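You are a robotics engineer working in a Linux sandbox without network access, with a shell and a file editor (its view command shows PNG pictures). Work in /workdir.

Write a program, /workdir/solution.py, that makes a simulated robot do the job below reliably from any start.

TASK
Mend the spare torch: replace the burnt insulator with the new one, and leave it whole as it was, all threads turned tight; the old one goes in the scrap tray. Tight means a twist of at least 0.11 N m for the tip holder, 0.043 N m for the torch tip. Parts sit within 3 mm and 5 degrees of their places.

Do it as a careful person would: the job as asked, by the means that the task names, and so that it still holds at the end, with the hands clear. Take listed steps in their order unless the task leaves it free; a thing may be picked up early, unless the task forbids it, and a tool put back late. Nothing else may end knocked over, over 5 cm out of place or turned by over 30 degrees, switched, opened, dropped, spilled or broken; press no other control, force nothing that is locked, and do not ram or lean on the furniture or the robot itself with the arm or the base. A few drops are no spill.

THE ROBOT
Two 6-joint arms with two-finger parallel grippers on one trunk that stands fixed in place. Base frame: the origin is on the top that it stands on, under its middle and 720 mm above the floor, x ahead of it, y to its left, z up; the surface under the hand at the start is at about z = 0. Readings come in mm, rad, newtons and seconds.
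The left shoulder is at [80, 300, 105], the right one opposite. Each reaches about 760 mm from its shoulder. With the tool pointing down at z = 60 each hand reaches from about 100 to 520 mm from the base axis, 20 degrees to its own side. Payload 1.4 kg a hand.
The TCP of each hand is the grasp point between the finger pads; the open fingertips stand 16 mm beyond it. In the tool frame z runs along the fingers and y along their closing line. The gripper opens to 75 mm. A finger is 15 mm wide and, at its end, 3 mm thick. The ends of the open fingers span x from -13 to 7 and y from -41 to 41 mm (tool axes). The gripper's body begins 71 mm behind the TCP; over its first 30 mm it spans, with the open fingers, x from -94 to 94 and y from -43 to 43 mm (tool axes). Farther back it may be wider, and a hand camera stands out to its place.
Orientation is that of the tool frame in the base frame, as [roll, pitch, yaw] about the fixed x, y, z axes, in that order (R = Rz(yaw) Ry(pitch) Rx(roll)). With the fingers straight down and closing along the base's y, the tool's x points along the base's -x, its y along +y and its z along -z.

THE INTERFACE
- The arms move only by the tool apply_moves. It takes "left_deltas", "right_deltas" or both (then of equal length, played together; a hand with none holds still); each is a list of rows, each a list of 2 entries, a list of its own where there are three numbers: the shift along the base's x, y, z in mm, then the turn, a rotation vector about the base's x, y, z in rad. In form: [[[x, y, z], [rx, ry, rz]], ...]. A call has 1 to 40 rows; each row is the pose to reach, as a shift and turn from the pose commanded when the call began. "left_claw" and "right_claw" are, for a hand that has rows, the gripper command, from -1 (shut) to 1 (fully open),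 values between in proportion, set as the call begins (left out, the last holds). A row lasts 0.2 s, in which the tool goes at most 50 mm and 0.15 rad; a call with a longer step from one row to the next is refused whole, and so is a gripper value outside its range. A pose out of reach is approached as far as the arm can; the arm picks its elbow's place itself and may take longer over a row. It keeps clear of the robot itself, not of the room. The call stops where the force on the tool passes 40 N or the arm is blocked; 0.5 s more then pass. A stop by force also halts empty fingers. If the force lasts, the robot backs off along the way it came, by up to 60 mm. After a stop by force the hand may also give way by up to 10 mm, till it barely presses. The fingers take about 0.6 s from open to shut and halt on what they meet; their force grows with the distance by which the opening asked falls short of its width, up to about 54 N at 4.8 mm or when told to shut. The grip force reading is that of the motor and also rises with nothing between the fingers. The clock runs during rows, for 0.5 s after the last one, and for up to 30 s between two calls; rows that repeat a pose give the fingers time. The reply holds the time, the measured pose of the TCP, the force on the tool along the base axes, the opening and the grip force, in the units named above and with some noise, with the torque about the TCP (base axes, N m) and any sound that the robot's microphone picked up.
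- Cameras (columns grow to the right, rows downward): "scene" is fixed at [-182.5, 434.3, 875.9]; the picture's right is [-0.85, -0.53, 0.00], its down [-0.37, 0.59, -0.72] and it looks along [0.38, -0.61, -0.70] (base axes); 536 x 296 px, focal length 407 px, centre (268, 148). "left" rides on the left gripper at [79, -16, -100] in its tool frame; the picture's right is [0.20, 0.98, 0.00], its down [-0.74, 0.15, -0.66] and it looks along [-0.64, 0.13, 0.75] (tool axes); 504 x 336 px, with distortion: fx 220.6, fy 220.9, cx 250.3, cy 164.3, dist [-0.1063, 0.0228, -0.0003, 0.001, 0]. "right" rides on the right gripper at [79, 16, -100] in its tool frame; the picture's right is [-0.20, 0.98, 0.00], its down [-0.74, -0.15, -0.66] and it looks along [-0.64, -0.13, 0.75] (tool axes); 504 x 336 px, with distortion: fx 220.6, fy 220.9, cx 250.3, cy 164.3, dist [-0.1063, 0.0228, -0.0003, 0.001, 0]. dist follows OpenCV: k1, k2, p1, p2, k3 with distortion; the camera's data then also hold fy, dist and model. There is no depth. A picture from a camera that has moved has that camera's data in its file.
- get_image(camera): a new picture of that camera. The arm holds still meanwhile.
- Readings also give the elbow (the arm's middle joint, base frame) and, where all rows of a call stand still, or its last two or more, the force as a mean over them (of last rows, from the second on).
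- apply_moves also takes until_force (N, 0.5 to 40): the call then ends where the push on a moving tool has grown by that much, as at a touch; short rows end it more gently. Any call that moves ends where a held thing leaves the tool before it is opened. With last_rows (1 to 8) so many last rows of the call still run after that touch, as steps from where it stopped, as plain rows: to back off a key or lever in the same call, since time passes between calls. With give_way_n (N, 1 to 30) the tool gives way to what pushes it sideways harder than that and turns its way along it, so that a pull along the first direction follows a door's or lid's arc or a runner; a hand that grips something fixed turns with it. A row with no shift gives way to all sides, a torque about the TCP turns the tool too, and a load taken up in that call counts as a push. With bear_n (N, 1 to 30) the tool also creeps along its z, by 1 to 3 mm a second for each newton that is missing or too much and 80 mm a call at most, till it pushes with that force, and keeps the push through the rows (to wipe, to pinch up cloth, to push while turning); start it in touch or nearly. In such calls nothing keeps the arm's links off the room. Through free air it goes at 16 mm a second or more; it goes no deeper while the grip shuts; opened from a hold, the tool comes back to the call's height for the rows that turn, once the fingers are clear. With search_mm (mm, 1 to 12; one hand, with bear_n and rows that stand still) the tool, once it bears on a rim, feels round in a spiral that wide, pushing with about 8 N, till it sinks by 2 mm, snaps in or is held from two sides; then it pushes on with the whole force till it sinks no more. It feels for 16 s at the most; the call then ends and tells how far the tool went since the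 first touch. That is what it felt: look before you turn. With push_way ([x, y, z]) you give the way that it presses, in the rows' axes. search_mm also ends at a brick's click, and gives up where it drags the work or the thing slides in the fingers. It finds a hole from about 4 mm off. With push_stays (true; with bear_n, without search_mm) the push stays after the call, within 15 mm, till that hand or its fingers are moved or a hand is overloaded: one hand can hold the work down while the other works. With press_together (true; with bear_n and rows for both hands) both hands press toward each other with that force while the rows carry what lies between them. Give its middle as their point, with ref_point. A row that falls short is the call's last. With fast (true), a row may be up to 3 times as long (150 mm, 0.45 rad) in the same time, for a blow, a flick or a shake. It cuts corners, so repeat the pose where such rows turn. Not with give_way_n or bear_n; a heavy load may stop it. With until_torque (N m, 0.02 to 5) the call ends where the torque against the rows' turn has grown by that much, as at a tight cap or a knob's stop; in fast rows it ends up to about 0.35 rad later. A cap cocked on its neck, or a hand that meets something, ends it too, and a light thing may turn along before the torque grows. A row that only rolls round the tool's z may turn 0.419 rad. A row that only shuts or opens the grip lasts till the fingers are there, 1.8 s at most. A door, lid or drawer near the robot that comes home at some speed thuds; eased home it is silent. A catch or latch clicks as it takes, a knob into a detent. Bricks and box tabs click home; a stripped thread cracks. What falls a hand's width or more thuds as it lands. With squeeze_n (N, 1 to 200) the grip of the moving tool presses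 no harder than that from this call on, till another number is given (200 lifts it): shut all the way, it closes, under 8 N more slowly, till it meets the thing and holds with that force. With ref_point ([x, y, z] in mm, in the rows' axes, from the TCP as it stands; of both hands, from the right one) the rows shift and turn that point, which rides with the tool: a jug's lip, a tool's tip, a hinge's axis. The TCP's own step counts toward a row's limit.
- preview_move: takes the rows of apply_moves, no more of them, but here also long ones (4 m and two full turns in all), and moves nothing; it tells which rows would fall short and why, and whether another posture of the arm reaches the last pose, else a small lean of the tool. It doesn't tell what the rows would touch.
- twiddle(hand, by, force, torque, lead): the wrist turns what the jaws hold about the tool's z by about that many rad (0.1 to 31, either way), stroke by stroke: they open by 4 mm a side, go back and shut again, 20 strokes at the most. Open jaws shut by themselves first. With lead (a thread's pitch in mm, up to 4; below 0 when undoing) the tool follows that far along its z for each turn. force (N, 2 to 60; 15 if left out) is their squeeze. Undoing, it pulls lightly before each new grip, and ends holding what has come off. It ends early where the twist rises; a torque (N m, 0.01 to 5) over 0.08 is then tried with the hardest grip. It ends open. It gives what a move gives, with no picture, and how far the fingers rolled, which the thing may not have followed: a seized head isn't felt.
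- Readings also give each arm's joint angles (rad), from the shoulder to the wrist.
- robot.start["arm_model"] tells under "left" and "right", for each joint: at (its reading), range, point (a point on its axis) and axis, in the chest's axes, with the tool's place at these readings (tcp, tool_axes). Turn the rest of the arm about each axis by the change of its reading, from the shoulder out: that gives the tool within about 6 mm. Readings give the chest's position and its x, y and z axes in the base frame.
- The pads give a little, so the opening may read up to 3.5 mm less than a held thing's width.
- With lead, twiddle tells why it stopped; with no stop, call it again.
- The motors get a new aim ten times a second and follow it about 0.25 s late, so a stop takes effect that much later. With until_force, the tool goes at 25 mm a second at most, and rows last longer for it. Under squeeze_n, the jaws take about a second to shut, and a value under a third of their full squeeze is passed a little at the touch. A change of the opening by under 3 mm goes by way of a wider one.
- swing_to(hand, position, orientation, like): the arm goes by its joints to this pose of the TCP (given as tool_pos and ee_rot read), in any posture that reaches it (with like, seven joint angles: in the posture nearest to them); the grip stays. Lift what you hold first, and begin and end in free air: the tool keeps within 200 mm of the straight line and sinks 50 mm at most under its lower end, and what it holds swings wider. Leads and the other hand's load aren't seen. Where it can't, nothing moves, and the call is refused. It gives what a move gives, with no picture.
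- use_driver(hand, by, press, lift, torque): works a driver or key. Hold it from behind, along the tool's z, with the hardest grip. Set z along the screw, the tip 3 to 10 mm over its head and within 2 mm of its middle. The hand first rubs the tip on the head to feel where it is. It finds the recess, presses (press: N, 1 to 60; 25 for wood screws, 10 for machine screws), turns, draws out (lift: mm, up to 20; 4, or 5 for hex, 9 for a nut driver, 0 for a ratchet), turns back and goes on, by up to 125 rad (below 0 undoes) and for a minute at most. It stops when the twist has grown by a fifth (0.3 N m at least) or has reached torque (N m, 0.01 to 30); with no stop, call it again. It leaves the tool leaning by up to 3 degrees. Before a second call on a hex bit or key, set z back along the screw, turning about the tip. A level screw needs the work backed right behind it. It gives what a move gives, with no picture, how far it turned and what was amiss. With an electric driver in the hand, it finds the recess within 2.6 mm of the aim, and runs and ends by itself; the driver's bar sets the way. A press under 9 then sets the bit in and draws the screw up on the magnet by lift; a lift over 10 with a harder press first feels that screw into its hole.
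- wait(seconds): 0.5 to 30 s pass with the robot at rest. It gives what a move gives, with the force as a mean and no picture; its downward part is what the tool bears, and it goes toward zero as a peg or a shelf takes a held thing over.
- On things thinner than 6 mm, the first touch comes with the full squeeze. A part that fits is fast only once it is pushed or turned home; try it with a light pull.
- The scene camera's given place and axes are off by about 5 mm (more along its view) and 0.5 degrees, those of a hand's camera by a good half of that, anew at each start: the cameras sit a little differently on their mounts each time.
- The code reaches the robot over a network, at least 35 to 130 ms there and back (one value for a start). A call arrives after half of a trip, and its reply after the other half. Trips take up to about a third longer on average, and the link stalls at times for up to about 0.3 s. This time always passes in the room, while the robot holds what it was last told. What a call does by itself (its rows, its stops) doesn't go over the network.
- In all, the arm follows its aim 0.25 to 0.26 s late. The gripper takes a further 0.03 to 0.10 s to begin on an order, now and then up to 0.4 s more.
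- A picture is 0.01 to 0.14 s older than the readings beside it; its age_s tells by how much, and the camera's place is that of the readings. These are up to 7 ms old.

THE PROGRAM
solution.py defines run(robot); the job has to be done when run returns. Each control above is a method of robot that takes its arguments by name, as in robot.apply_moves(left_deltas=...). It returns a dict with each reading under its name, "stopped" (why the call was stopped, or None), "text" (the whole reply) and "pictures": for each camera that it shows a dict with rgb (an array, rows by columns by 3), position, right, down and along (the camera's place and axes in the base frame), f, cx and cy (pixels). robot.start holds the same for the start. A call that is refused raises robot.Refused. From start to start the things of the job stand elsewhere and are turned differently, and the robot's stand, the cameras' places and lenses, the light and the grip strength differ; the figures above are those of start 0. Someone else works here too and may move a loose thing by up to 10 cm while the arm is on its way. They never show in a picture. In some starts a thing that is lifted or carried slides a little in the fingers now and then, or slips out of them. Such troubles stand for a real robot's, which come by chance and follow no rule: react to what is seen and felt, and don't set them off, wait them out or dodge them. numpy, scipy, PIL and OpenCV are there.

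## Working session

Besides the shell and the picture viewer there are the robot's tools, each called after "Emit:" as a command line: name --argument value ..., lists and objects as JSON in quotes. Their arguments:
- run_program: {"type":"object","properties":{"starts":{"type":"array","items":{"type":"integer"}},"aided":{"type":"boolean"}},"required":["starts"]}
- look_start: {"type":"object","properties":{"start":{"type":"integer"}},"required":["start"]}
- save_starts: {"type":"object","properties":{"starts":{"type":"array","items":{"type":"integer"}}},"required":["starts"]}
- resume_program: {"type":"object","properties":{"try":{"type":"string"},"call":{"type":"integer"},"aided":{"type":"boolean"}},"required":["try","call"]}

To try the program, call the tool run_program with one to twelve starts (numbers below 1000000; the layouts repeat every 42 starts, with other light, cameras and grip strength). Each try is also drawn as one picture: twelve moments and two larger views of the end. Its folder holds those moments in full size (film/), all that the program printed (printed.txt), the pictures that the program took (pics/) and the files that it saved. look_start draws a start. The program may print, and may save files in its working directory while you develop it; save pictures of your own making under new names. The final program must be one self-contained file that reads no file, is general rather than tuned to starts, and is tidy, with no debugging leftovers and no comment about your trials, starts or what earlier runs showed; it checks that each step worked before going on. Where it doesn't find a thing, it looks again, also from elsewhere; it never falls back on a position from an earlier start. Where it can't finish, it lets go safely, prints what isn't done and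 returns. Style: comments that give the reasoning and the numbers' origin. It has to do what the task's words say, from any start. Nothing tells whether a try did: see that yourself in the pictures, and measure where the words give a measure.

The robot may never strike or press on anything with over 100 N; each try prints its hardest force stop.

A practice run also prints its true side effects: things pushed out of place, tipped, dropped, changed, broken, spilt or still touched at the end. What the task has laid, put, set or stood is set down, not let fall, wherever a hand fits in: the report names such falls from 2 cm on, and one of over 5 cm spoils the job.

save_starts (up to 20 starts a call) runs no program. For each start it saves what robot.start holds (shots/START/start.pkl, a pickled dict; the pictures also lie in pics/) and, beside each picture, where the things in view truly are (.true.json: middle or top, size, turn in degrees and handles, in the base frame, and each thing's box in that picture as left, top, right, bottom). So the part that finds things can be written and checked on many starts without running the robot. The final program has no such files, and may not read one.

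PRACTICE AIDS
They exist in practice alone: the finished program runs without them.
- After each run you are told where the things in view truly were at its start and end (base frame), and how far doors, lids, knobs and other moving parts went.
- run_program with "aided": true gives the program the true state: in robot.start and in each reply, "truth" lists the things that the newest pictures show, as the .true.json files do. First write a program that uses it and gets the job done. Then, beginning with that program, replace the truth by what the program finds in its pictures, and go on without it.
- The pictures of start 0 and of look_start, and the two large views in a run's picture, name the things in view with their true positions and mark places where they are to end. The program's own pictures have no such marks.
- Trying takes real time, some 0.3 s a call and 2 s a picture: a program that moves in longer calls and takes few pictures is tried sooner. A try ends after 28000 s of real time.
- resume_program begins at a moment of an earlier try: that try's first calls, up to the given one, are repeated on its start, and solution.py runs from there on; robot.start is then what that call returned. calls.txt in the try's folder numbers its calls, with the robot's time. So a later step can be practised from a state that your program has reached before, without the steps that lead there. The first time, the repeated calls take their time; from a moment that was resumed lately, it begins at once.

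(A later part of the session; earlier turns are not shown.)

View /workdir/my/m.png

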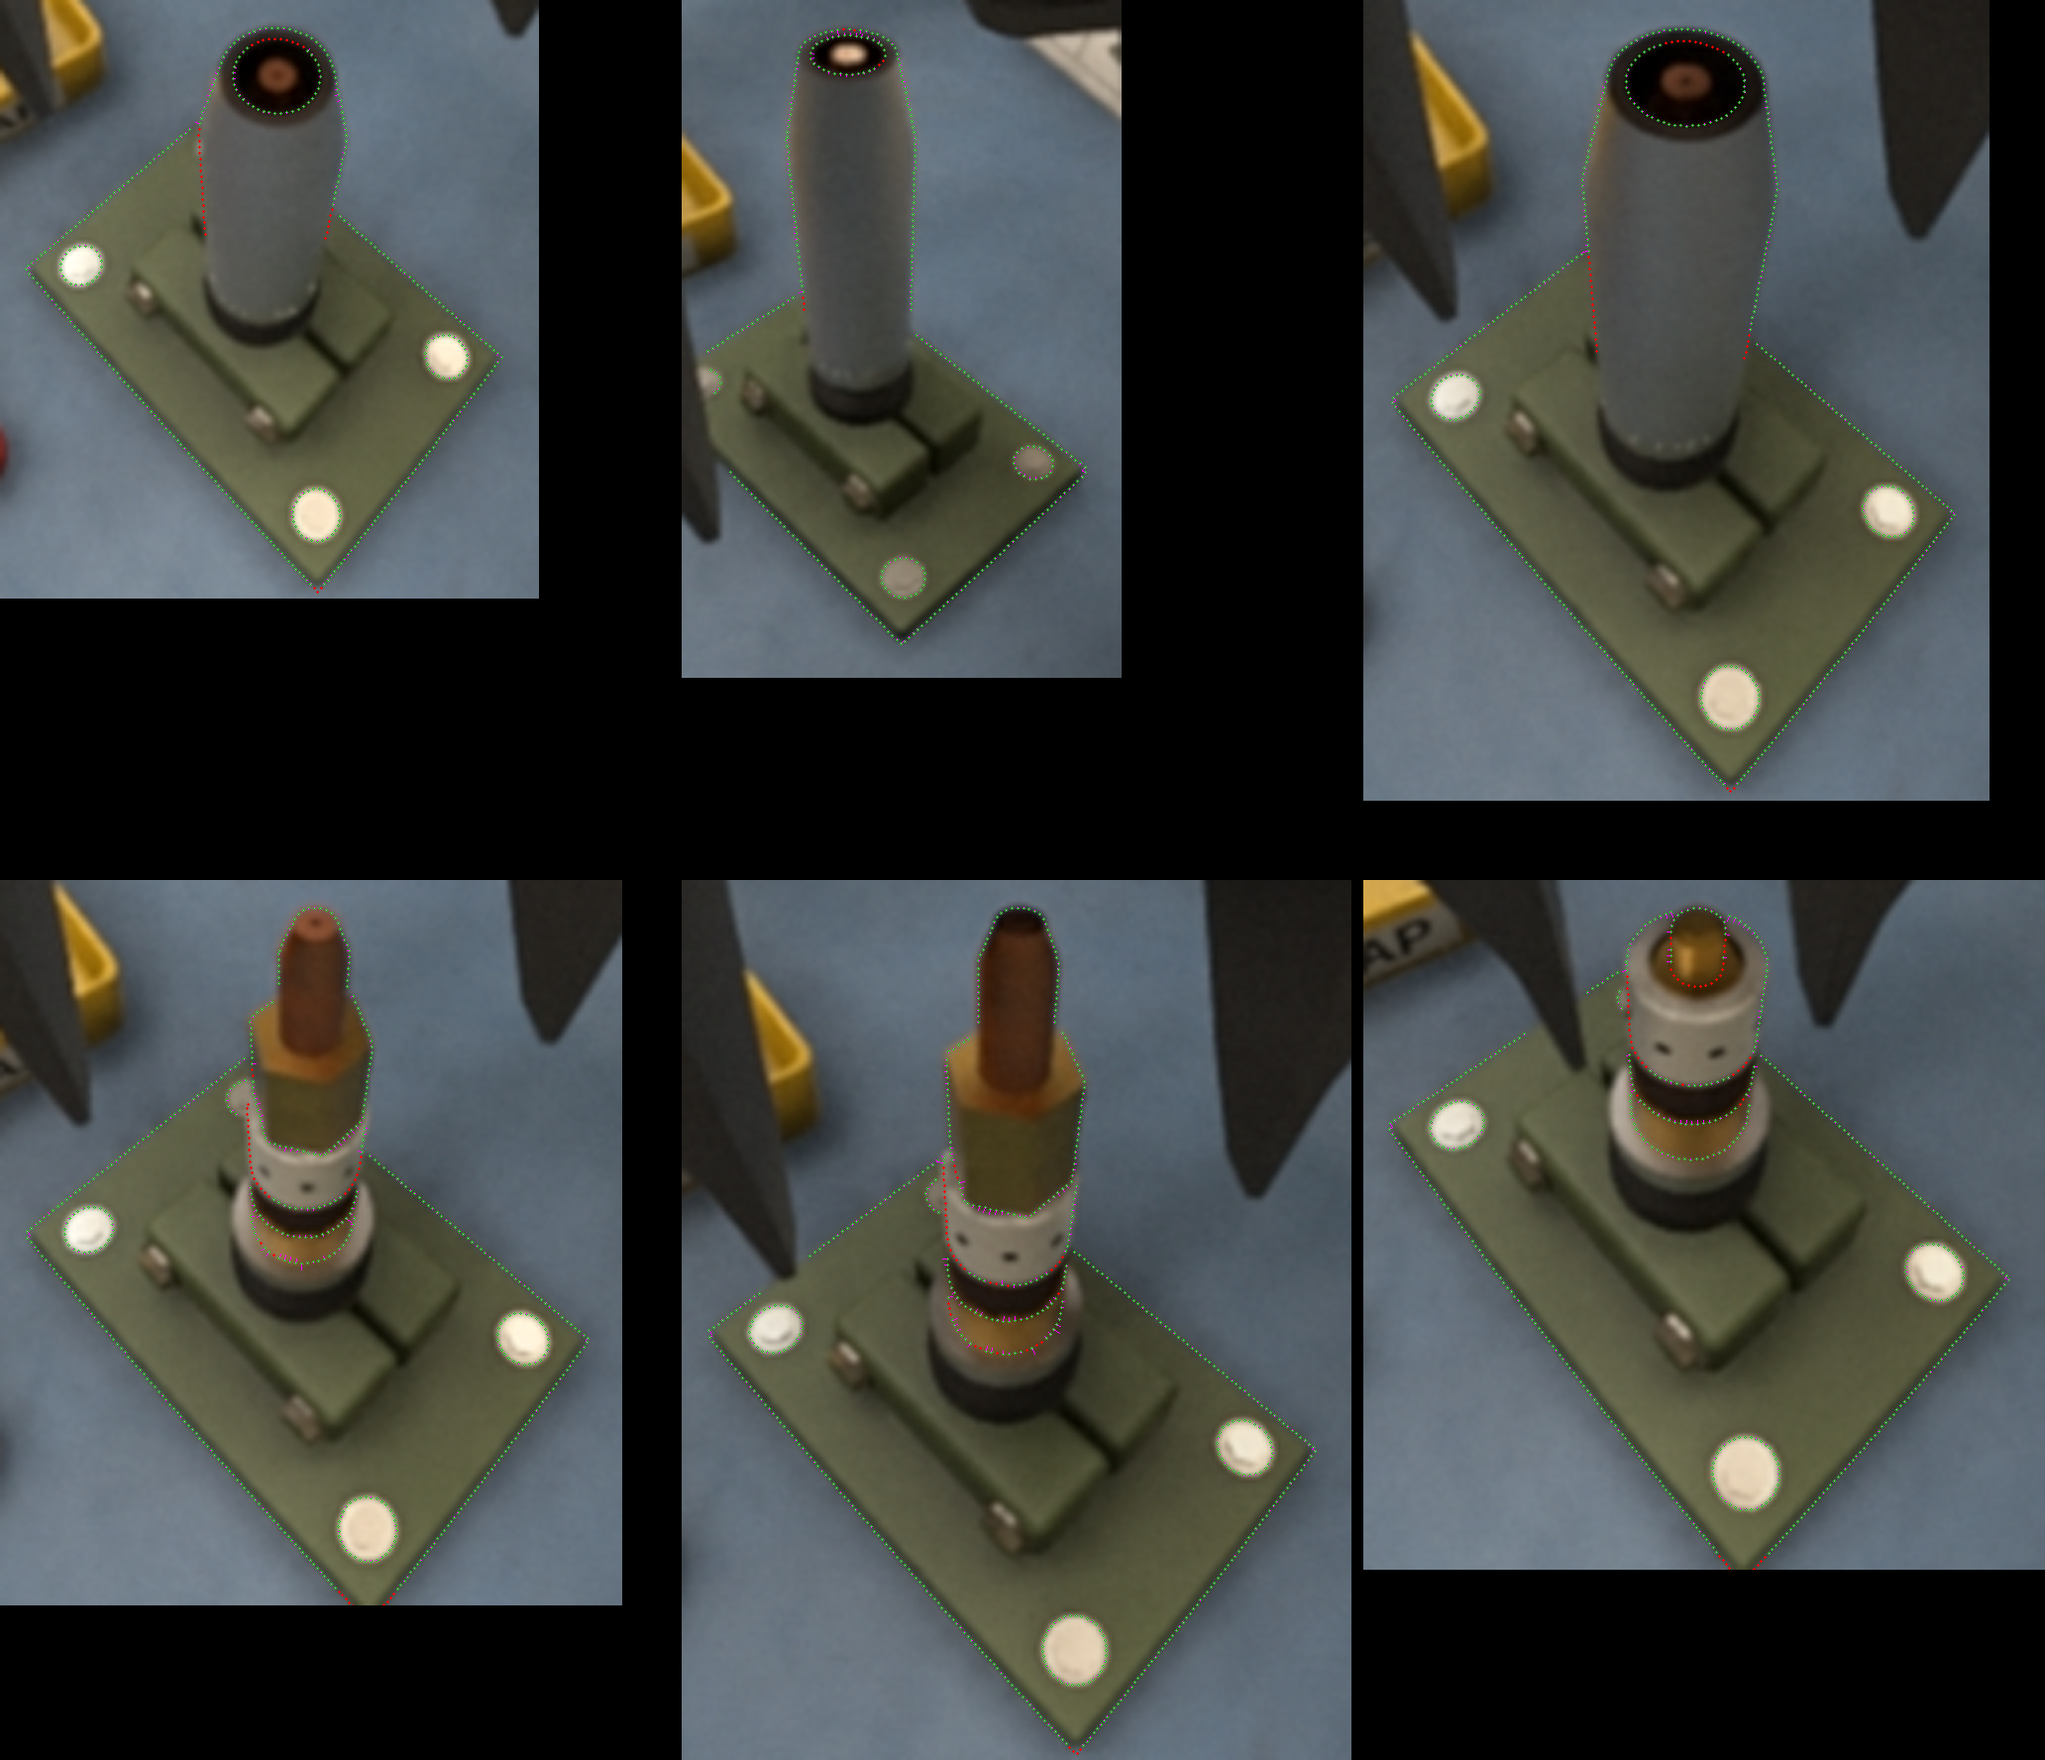

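```bash
cd /workdir; ls; ls my runs; cat my/lib.py my/kin.py my/cam.py
```

```text
my
pics
runs
shots
solution.py
src
start0
my:
ba.py
ba_f.py
ba_p.py
cam.py
hyst.py
kin.py
lib.py
m.png
m2.png
mont.py
tab.py

runs:
002_start1
005_start1
006_start1
007_start1
008_start1
009_start1
010_start1
011_start2
import numpy as np, pickle, cv2
from scipy.spatial.transform import Rotation as Rot
def rpy(v): return Rot.from_euler('xyz',v).as_matrix()
def down(yaw=0.0, pitch=0.0):
    return Rot.from_euler('z',yaw).as_matrix()@Rot.from_euler('y',pitch).as_matrix()@np.diag([-1.,1,-1])
class Arm:
    def __init__(s,robot,side):
        s.r=robot; s.side=side; s.last=robot.start; s.n=0
    @property
    def p(s): return np.array(s.last[s.side+'_tool_pos'])
    @property
    def R(s): return rpy(s.last[s.side+'_ee_rot'])
    def show(s,tag=''):
        l=s.last; k=s.side
        print(tag,'t',l['clock'],'p',l[k+'_tool_pos'],'r',l[k+'_ee_rot'],'F',l[k+'_contact_force'],'M',l[k+'_moment'],'o',l[k+'_opening'],'g',l[k+'_grasp_force'],'q',l[k+'_joint angles'],'stop',l['stopped'],flush=True)
    def rows(s,rows,claw=None,**kw):
        a={s.side+'_deltas':[[list(map(float,d)),list(map(float,w))] for d,w in rows]}
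        if claw is not None: a[s.side+'_claw']=claw
        s.last=s.r.apply_moves(**a,**kw); return s.last
    def rel(s,d,w=(0,0,0),step=30,astep=0.12,hold=0,**kw):
        d=np.array(d,float); w=np.array(w,float)
        n=max(1,int(np.ceil(max(np.linalg.norm(d)/step,np.linalg.norm(w)/astep))))
        return s.rows([(d*(i+1)/n,w*(i+1)/n) for i in range(n)]+[(d,w)]*hold,**kw)
    def go(s,p,R=None,it=1,**kw):
        for i in range(it):
            w=Rot.from_matrix(R@s.R.T).as_rotvec() if R is not None else np.zeros(3)
            s.rel(np.array(p)-s.p,w,**kw)
    def pic(s,name,cam=None):
        r=s.r.get_image(camera=cam or s.side); r["state"]={k:v for k,v in s.last.items() if k!="pictures"}
        pickle.dump(r,open(f'{name}.pkl','wb')); return r
    def extra(s): print('   >>',[l for l in s.last['text'].split('\n') if not l.startswith(('left_','right_','chest','clock'))])
    def tw(s,**kw):
        s.last=s.r.twiddle(hand=s.side,**kw); s.show('twiddle'); s.extra()
def truth(r,*names):
    for t in r.get('truth',[]):
        if any(n in t['name'] for n in names): print('     ',t)
import numpy as np, pickle
from scipy.spatial.transform import Rotation as Rot
from scipy.optimize import least_squares
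class Kin:
    def __init__(s,start,side):
        m=start['arm_model'][side]; s.at=np.array(m['at']); s.rng=np.array(m['range']); s.pt=np.array(m['point'])+start['chest position']; s.ax=np.array(m['axis'])
        s.tcp=np.array(m['tcp'])+start['chest position']; s.R0=np.array(m['tool_axes']).T
        s.idx=[0,1,3,4,5,6]
    def fk(s,q,full=False):
        R=np.eye(3); t=np.zeros(3); pts=[];axs=[]
        for i in s.idx:
            pts.append(R@s.pt[i]+t); axs.append(R@s.ax[i])
            Ri=Rot.from_rotvec(s.ax[i]/np.linalg.norm(s.ax[i])*(q[i]-s.at[i])).as_matrix()
            t=t+R@(s.pt[i]-Ri@s.pt[i]); R=R@Ri
        if full: return R@s.tcp+t,R@s.R0,np.array(pts),np.array(axs)
        return R@s.tcp+t,R@s.R0
    def ik(s,p,R,q0=None):
        q=np.array(s.at if q0 is None else q0,float)
        for it in range(60):
            P,Q,pts,axs=s.fk(q,True)
            e=np.r_[p-P,200*Rot.from_matrix(R@Q.T).as_rotvec()]
            if np.abs(e).max()<0.01: break
            J=np.vstack([np.cross(axs,P-pts).T,200*axs.T])
            d=np.linalg.solve(J.T@J+1*np.eye(6),J.T@e)
            d*=min(1,0.3/np.abs(d).max())
            q[s.idx]+=d
        m=min(min(q[i]-s.rng[i,0],s.rng[i,1]-q[i]) for i in s.idx)
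        return q,np.abs(e).max(),m
def down(yaw=0.0, pitch=0.0):
    return Rot.from_euler('z',yaw).as_matrix()@Rot.from_euler('y',pitch).as_matrix()@np.diag([-1.,1,-1])
if __name__=='__main__':
    d=pickle.load(open('shots/0/start.pkl','rb'))
    k=Kin(d,'right')
    print(k.fk([0.016, 0.072, 0.0, 1.557, 1.515, 1.559, 0.016]))
    for r in range(100,600,25):
        zs=[z for z in range(0,320,4) if (lambda a:a[1]<.1 and a[2]>0)(k.ik(np.array([60+r,-300,z]),down()))]
        print(r,(min(zs),max(zs)) if zs else None)
import numpy as np, pickle, cv2
from scipy.spatial.transform import Rotation as Rot
def load(f):
    r=pickle.load(open(f,'rb')); p=dict(list(r['pictures'].values())[0]); p['state']=r.get('state'); p['truth']=r.get('truth'); return p
def Kof(p): return np.array([[p['f'],0,p['cx']],[0,p.get('fy',p['f']),p['cy']],[0,0,1.]]), np.array(p.get('dist',np.zeros(5)),float)
def Rof(p):
    R=np.array([p['right'],p['down'],p['along']]); u,_,v=np.linalg.svd(R); return u@v
def projc(p,X):
    K,d=Kof(p); X=np.atleast_2d(X); x=X[:,0]/X[:,2]; y=X[:,1]/X[:,2]; r2=x*x+y*y
    k=1+d[0]*r2+d[1]*r2*r2+d[4]*r2**3
    xd=x*k+2*d[2]*x*y+d[3]*(r2+2*x*x); yd=y*k+d[2]*(r2+2*y*y)+2*d[3]*x*y
    return np.c_[K[0,0]*xd+K[0,2],K[1,1]*yd+K[1,2]]
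def proj(p,X): return projc(p,(np.atleast_2d(X)-p['position'])@Rof(p).T)
def ray(p,uv):
    K,d=Kof(p); n=cv2.undistortPointsIter(np.array(uv,float).reshape(-1,1,2),K,d,None,None,(3,40,1e-9)).reshape(-1,2)
    return np.c_[n,np.ones(len(n))]
def hit(p,uv,z):
    r=ray(p,uv)@Rof(p); return p['position']+r*((z-p['position'][2])/r[:,2])[:,None]
def crop(p,x0,y0,x1,y1,sc=6,grid=10,flip=False):
    im=cv2.resize(p['rgb'][y0:y1,x0:x1,::-1],None,fx=sc,fy=sc,interpolation=cv2.INTER_CUBIC)
    if grid:
      for x in range(-(-x0//grid)*grid,x1,grid):
        X=int((x-x0+.5)*sc); cv2.line(im,(X,0),(X,8),(0,255,255)); cv2.putText(im,str(x),(X-10,20),0,0.35,(0,255,255))
      for y in range(-(-y0//grid)*grid,y1,grid):
        Y=int((y-y0+.5)*sc); cv2.line(im,(0,Y),(8,Y),(0,255,255)); cv2.putText(im,str(y),(10,Y+4),0,0.35,(0,255,255))
    return im
```

```bash
cd /workdir; cat my/ba.py my/ba_f.py; cat my/mont.py
```

```text
import sys; sys.path.insert(0,'/workdir/my')
from cam import *
from scipy.ndimage import map_coordinates, gaussian_filter
from scipy.optimize import least_squares
def ringv(r,z,n=48,c=(0,0),ph=0):
    a=np.arange(n)*2*np.pi/n+ph; return np.c_[c[0]+r*np.cos(a),c[1]+r*np.sin(a),np.full(n,z)]
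def lathe(*rz,n=48,c=(0,0),ph=0): return np.vstack([ringv(r,z,n,c,ph) for r,z in rz])
def box(x,y,z0,z1): return np.array([[i*x,j*y,z] for z in (z0,z1) for i in(-1,1) for j in(-1,1)],float)
def balance(rgb):
    f=rgb.astype(np.float32); m=(f[...,2]>f[...,0]*1.12)&(f[...,2]>f[...,1])&(f[...,1]>f[...,0])&(f[...,2]>60)
    return f*(np.array([95,112,130])/np.median(f[m],0)).astype(np.float32)
def samples(p,pieces,R,t,step=1.5,margin=1.5):
    """pieces: list of (verts,key); returns (piece idx, a, b, frac, normal)"""
    hulls=[];out=[]
    for V,key in pieces:
        X=V@R.T+t; uv=(X[:,:2]/X[:,2:]*p['f']).astype(np.float32)
        h=cv2.convexHull(uv,returnPoints=False,clockwise=False)[:,0]; hulls.append((h,uv[h].astype(float)))
    for i,((V,key),(h,poly)) in enumerate(zip(pieces,hulls)):
        if key is None: continue
        e=np.roll(poly,-1,0)-poly; L=np.linalg.norm(e,axis=1); cum=np.r_[0,np.cumsum(L)]
        s=np.arange(step/2,cum[-1],step); k=np.searchsorted(cum,s)-1; fr=(s-cum[k])/L[k]
        uv=poly[k]+e[k]*fr[:,None]; keep=np.ones(len(s),bool)
        for j,(_,pj) in enumerate(hulls):
            if j==i or (j<i and not (pieces[j][1] is key)): continue
            ej=np.roll(pj,-1,0)-pj; nj=np.c_[ej[:,1],-ej[:,0]]/np.linalg.norm(ej,axis=1)[:,None]
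            d=(uv@nj.T-(pj*nj).sum(1)).max(1); keep&=d>margin
        a,b=h[k],h[(k+1)%len(h)]
        za,zb=(V[a]@R[2]+t[2]),(V[b]@R[2]+t[2]); fr=fr*za/(fr*za+(1-fr)*zb)
        out.append((i,a[keep],b[keep],fr[keep]))
    return out
def pts(pieces,S):
    P=np.vstack([pieces[i][0][a]*(1-f[:,None])+pieces[i][0][b]*f[:,None] for i,a,b,f in S])
    T=np.vstack([pieces[i][0][b]-pieces[i][0][a] for i,a,b,f in S]); T/=np.linalg.norm(T,axis=1)[:,None]
    K=np.vstack([np.tile(pieces[i][1],(len(a),1)) for i,a,b,f in S]); I=np.concatenate([np.full(len(a),i) for i,a,b,f in S])
    return P,T,K,I
def edges(p,uv,n,K,reach):
    s=np.arange(-reach-1.5,reach+1.51,0.5); XY=uv[:,None]+n[:,None]*s[None,:,None]
    prof=sum(map_coordinates(p['im'][...,c],[XY[...,1],XY[...,0]],order=1,mode='nearest')*K[:,c:c+1] for c in range(3))
    g=prof[:,4:]-prof[:,:-4]; ss=s[2:-2]
    k=np.argmax((g*np.exp(-0.5*(ss/(reach*1.2))**2))[:,1:-1],1)+1; r=np.arange(len(k))
    for _ in range(2):
        k=np.clip(k+(g[r,k+1]>g[r,k])-(g[r,k-1]>g[r,k]).astype(int),1,g.shape[1]-2)
    a,b,c=g[r,k-1],g[r,k],g[r,k+1]; ok=(b>=a)&(b>=c)&(b>6)
    off=ss[k]+0.25*(a-c)/np.minimum(a-2*b+c,-1e-6)
    ok&=(uv[:,0]>3)&(uv[:,1]>3)&(uv[:,0]<500)&(uv[:,1]<332)
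    return np.where(ok,off,0),np.where(ok,np.minimum(b/20,1),0)
def prep(p):
    p['im']=gaussian_filter(balance(p['rgb']),(0.6,0.6,0)); return p
def draw(p,uv,obs,w,box_=None,sc=5):
    x0,y0=np.maximum(uv.min(0)-8,0).astype(int); x1,y1=(uv.max(0)+8).astype(int)
    if box_: x0,y0,x1,y1=box_
    im=crop(p,x0,y0,x1,y1,sc,grid=0).copy()
    for a,b,ww in zip(uv,obs,w):
        A=((a-[x0,y0]+.5)*sc).astype(int); B=((b-[x0,y0]+.5)*sc).astype(int)
        cv2.circle(im,tuple(map(int,A)),1,(0,255,0) if ww>0 else (0,0,255),-1)
        if ww>0: cv2.line(im,tuple(map(int,A)),tuple(map(int,B)),(255,0,255))
    return im[::-1,::-1]
def tile(ims,cols):
    h=max(i.shape[0] for i in ims); w=max(i.shape[1] for i in ims)
    ims=[cv2.copyMakeBorder(np.ascontiguousarray(i),0,h-i.shape[0],0,w-i.shape[1],0) for i in ims]
    while len(ims)%cols: ims.append(ims[0]*0)
    return np.vstack([np.hstack(ims[i:i+cols]) for i in range(0,len(ims),cols)])
def bundle(views,model,par,free,reaches,sig=(5,5,5,.05,.05,.05),verbose=True):
    """views carry R,t (object->camera)."""
    for reach,shape in reaches:
        data=[]
        for p in views:
            pc=model(par,p); S=samples(p,pc,p['R'],p['t']); P,T,K,I=pts(pc,S)
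            uv=projc(p,P@p['R'].T+p['t']); d=projc(p,(P+T*.01)@p['R'].T+p['t'])-uv; n=np.c_[d[:,1],-d[:,0]]; n/=np.linalg.norm(n,axis=1)[:,None]
            off,w=edges(p,uv,n,K,reach); data.append((S,uv+n*off[:,None],n,w)); p['dbg']=(uv,uv+n*off[:,None],w); p['res']=(off,w,I)
        fr=free if shape else []
        N=6*len(views)+len(fr)
        for it in range(3):
            H=np.zeros((N,N)); g=np.zeros(N)
            for v,(p,(S,obs,n,w)) in enumerate(zip(views,data)):
                def res(par,x):
                    P=pts(model(par,p),S)[0]; P=P+x[:3]+np.cross(x[3:],P)
                    return ((projc(p,P@p['R'].T+p['t'])-obs)*n).sum(1)
                r=res(par,np.zeros(6)); J=np.zeros((len(r),N))
                for k in range(6): J[:,6*v+k]=(res(par,np.eye(6)[k]*1e-4)-r)/1e-4
                for k,nm in enumerate(fr): J[:,6*len(views)+k]=(res({**par,nm:par[nm]+1e-3},np.zeros(6))-r)/1e-3
                ww=w/(1+(r/(0.25*reach))**2)
                H+=J.T@(J*ww[:,None]); g+=J.T@(r*ww)
                H[6*v:6*v+6,6*v:6*v+6]+=np.diag(1/np.array(sig)**2)*(reach**2/4)
            H[6*len(views):,6*len(views):]+=np.eye(len(fr))*0.5
            x=-np.linalg.solve(H,g)
            for v,p in enumerate(views):
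                p['t']=p['t']+p['R']@x[6*v:6*v+3]; p['R']=p['R']@Rot.from_rotvec(x[6*v+3:6*v+6]).as_matrix()
            for k,nm in enumerate(fr): par[nm]+=x[6*len(views)+k]
        if verbose and shape: print(reach,{k:round(float(par[k]),2) for k in free})
    return par
GREEN=np.array([-.65,0,1.]); SCREW=np.array([0,0,-1.]); BRASS=np.array([-.3,0,1.]); GREY=np.array([0,0,-1.])
def fingers(p):
    o=p['state']['right_opening']/2; Rt=Rot.from_euler('xyz',p['state']['right_ee_rot']).as_matrix(); out=[]
    for sg in(-1,1):
        V=np.array([[x,sg*(o+y),z] for z,xs,th in[(19,(-6,6),6),(-55,(-22,22),38)] for x in xs for y in(-3,th)],float)
        W=V@Rt.T+p['state']['right_tool_pos']; C=(W-p['position'])@Rof(p).T
        out.append(((C-p['t'])@p['R'],None))
    return out
def torch(a,p):
    pc=[(box(a['W'],a['L'],0,a['T']),GREEN)]
    pc+=[(ringv(a['rs'],a['hs'],c=(i*a['sx'],j*a['sy'])),SCREW.copy()) for i in(-1,1) for j in(-1,1)]
    pc+=[(box(26,33,6,26),None),(lathe((17,20),(17,36),(15,50)),None)]
    pc+=[(lathe((a['r3'],a['z30']),(a['r3'],a['z3']-.5),(a['r3']-.5,a['z3'])),BRASS),(lathe((a['r2'],a['z3']),(a['r2'],a['z2']-.7),(a['r2']-.7,a['z2'])),BRASS),(lathe((a['r1'],a['z2']),(a['r1'],a['z1']-.5),(a['r1']-.5,a['z1'])),BRASS)]
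    return pc+fingers(p)
if __name__=='__main__':
    import glob
    fs=sorted(glob.glob('runs/010_start1/v*.pkl'))+[f'runs/009_start1/{n}.pkl' for n in 'qrs']
    views=[]
    for f in fs:
        p=prep(load(f)); p['R']=Rof(p); p['t']=Rof(p)@(np.array([215,-53,0])-p['position']); views.append(p)
    par=dict(W=40.,L=60.,T=6.,rs=6.,hs=7.,sx=30.,sy=50.,r3=11.,z30=50.,z3=62.,r2=6.5,z2=91.,r1=4.,z1=100.)
    bundle(views,torch,par,['L','T','rs','hs','sx','sy','r3','z30','z3','r2','z2','r1','z1'],[(6,0),(4,0),(3,0),(2.5,1),(2,1),(1.5,1),(1.5,1),(1.5,1)])
    for p in views:
        Rw=Rof(p).T@p['R']; off,w,I=p['res']
        print((Rof(p).T@(p['t']+p['R']@[0,0,100])+p['position']).round(2),np.degrees(Rot.from_matrix(Rw).as_rotvec()).round(2),np.sqrt((off**2*w).sum()/w.sum()).round(2),np.array(p['state']['right_joint angles']))
    cv2.imwrite('my/m.png',tile([draw(p,*p['dbg'],sc=4) for p in [views[i] for i in (0,1,4,8,9,14)]],3))
import sys; sys.path.insert(0,'/workdir/my')
from ba import *
import os,glob
DARK=np.array([-.5,0,1.])
def fing(a,p):
    o=p['open']/2; pcs=[]
    for sg in(-1,1):
        V=np.array([[x,sg*(o+y+a['y0']),z] for z,xs,th in[(a['zt'],(a['xa'],a['xb']),a['t0']),(-20,(a['xa2'],a['xb2']),a['t1'])] for x in xs for y in(0,th)],float)
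        pcs.append((V,DARK.copy()))
    for sg in(-1,1):
        V=np.array([[x,sg*(o+y),z] for z,xs,th in[(-7,(-40,12),12),(-55,(-90,12),45)] for x in xs for y in(-3,th)],float)
        pcs.append((V,None))
    return pcs
def mount(p,side,st):
    Rt=Rot.from_euler('xyz',st[side+'_ee_rot']).as_matrix()
    sg=1 if side=='right' else -1
    Rm=np.array([[-0.203*sg,0.979,0],[-0.739,-0.153*sg,-0.656],[-0.643,-0.133*sg,0.754]]); u,_,v=np.linalg.svd(Rm); Rm=u@v
    p['R']=Rm; p['t']=-Rm@np.array([78.55,16.1*sg,-100.5]); p['open']=st[side+'_opening']; p['nom']=(Rm,p['t'].copy()); p['side']=side
    return prep(p)
views=[]; acc={'left':[],'right':[]}
for s in sorted(int(x) for x in os.listdir('shots')):
    d=pickle.load(open(f'shots/{s}/start.pkl','rb'))
    for side in ['left','right']:
        p=dict(d['pictures'][side]); Rt=Rot.from_euler('xyz',d[side+'_ee_rot']).as_matrix()
        acc[side].append(np.r_[Rt.T@(p['position']-d[side+'_tool_pos']),(Rof(p)@Rt).ravel()])
        p['name']=f'{s}{side}'; views.append(mount(p,side,d))
for side in acc: print(side,np.mean(acc[side],0).round(4))
par=dict(zt=16.,xa=-4.,xb=6.,xa2=-35.,xb2=7.,t0=2.7,t1=7.5,y0=float(sys.argv[1]))
# coarse shift
def coarse(p):
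    pc=fing(par,p); S=samples(p,pc,p['R'],p['t']); P,T,K,I=pts(pc,S)
    f=p['im']@DARK; best=None
    for dx in np.arange(-6,6.1,1):
      for dy in np.arange(-6,6.1,1):
       for dz in (-4,0,4):
        t=p['t']+[dx,dy,dz]; uv=projc(p,P@p['R'].T+t); d=projc(p,(P+T*.01)@p['R'].T+t)-uv; n=np.c_[d[:,1],-d[:,0]]; n/=np.linalg.norm(n,axis=1)[:,None]
        a=uv+n*1.5; b=uv-n*1.5
        sc=np.clip(map_coordinates(f,[a[:,1],a[:,0]],order=1)-map_coordinates(f,[b[:,1],b[:,0]],order=1),-30,30).mean()
        if best is None or sc>best[0]: best=(sc,t)
    p['t']=best[1]; return best[0]
views=[p for p in views if coarse(p)>18]; print(len(views))
for f in ['g1','g0.5','g0']:
    p=load(f'runs/010_start1/{f}.pkl'); p['name']=f; views.append(mount(p,'right',p['state']))
for f in ['009_start1/f','009_start1/q','009_start1/k','009_start1/e','007_start1/j']:
    p=load(f'runs/{f}.pkl'); p['name']=f; views.append(mount(p,'right',p['state']))
bundle(views,fing,par,['xa','xa2','xb2','t0','t1'],[(4,0),(3,1),(2,1),(1.5,1),(1.5,1),(1.5,1),(1.5,1)],sig=(5,5,5,1e-5,1e-5,1e-5))
off={'left':[],'right':[]}
for p in views:
    c=-p['R'].T@p['t']+p['nom'][0].T@p['nom'][1]; o,w,I=p['res']
    if p['name'][0] in 'g0' and not p['name'].startswith(('0l','0r')) or p['name']=='1right': print(p['name'],c.round(2),np.sqrt((o**2*w).sum()/w.sum()).round(2),w.mean().round(2))
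    else: off[p['side']].append(c)
for s in off: print(s,len(off[s]),np.mean(off[s],0).round(2),np.std(off[s],0).round(2),np.abs(off[s]).max(0).round(1))
cv2.imwrite('my/m.png',tile([draw(p,*p['dbg'],sc=5) for p in [views[i] for i in (0,2,8,-1,-3,-6)]],2))
import sys,pickle,cv2,numpy as np
# usage: mont.py out cols scale rot files...
out,cols,sc,rot=sys.argv[1],int(sys.argv[2]),float(sys.argv[3]),int(sys.argv[4])
ims=[]
for f in sys.argv[5:]:
    if f.endswith('.pkl'):
        im=list(pickle.load(open(f,'rb'))['pictures'].values())[0]['rgb'][:,:,::-1].copy()
    else: im=cv2.imread(f)
    if rot and 'scene' not in f: im=im[::-1,::-1].copy()
    im=cv2.resize(im,None,fx=sc,fy=sc,interpolation=cv2.INTER_CUBIC)
    cv2.putText(im,f.split('/')[-1][:-4],(5,18),0,0.6,(0,255,255),1)
    ims.append(im)
h=max(i.shape[0] for i in ims); w=max(i.shape[1] for i in ims)
ims=[cv2.copyMakeBorder(i,0,h-i.shape[0],0,w-i.shape[1],0) for i in ims]
while len(ims)%cols: ims.append(ims[0]*0)
cv2.imwrite(out,np.vstack([np.hstack(ims[i:i+cols]) for i in range(0,len(ims),cols)]))
```

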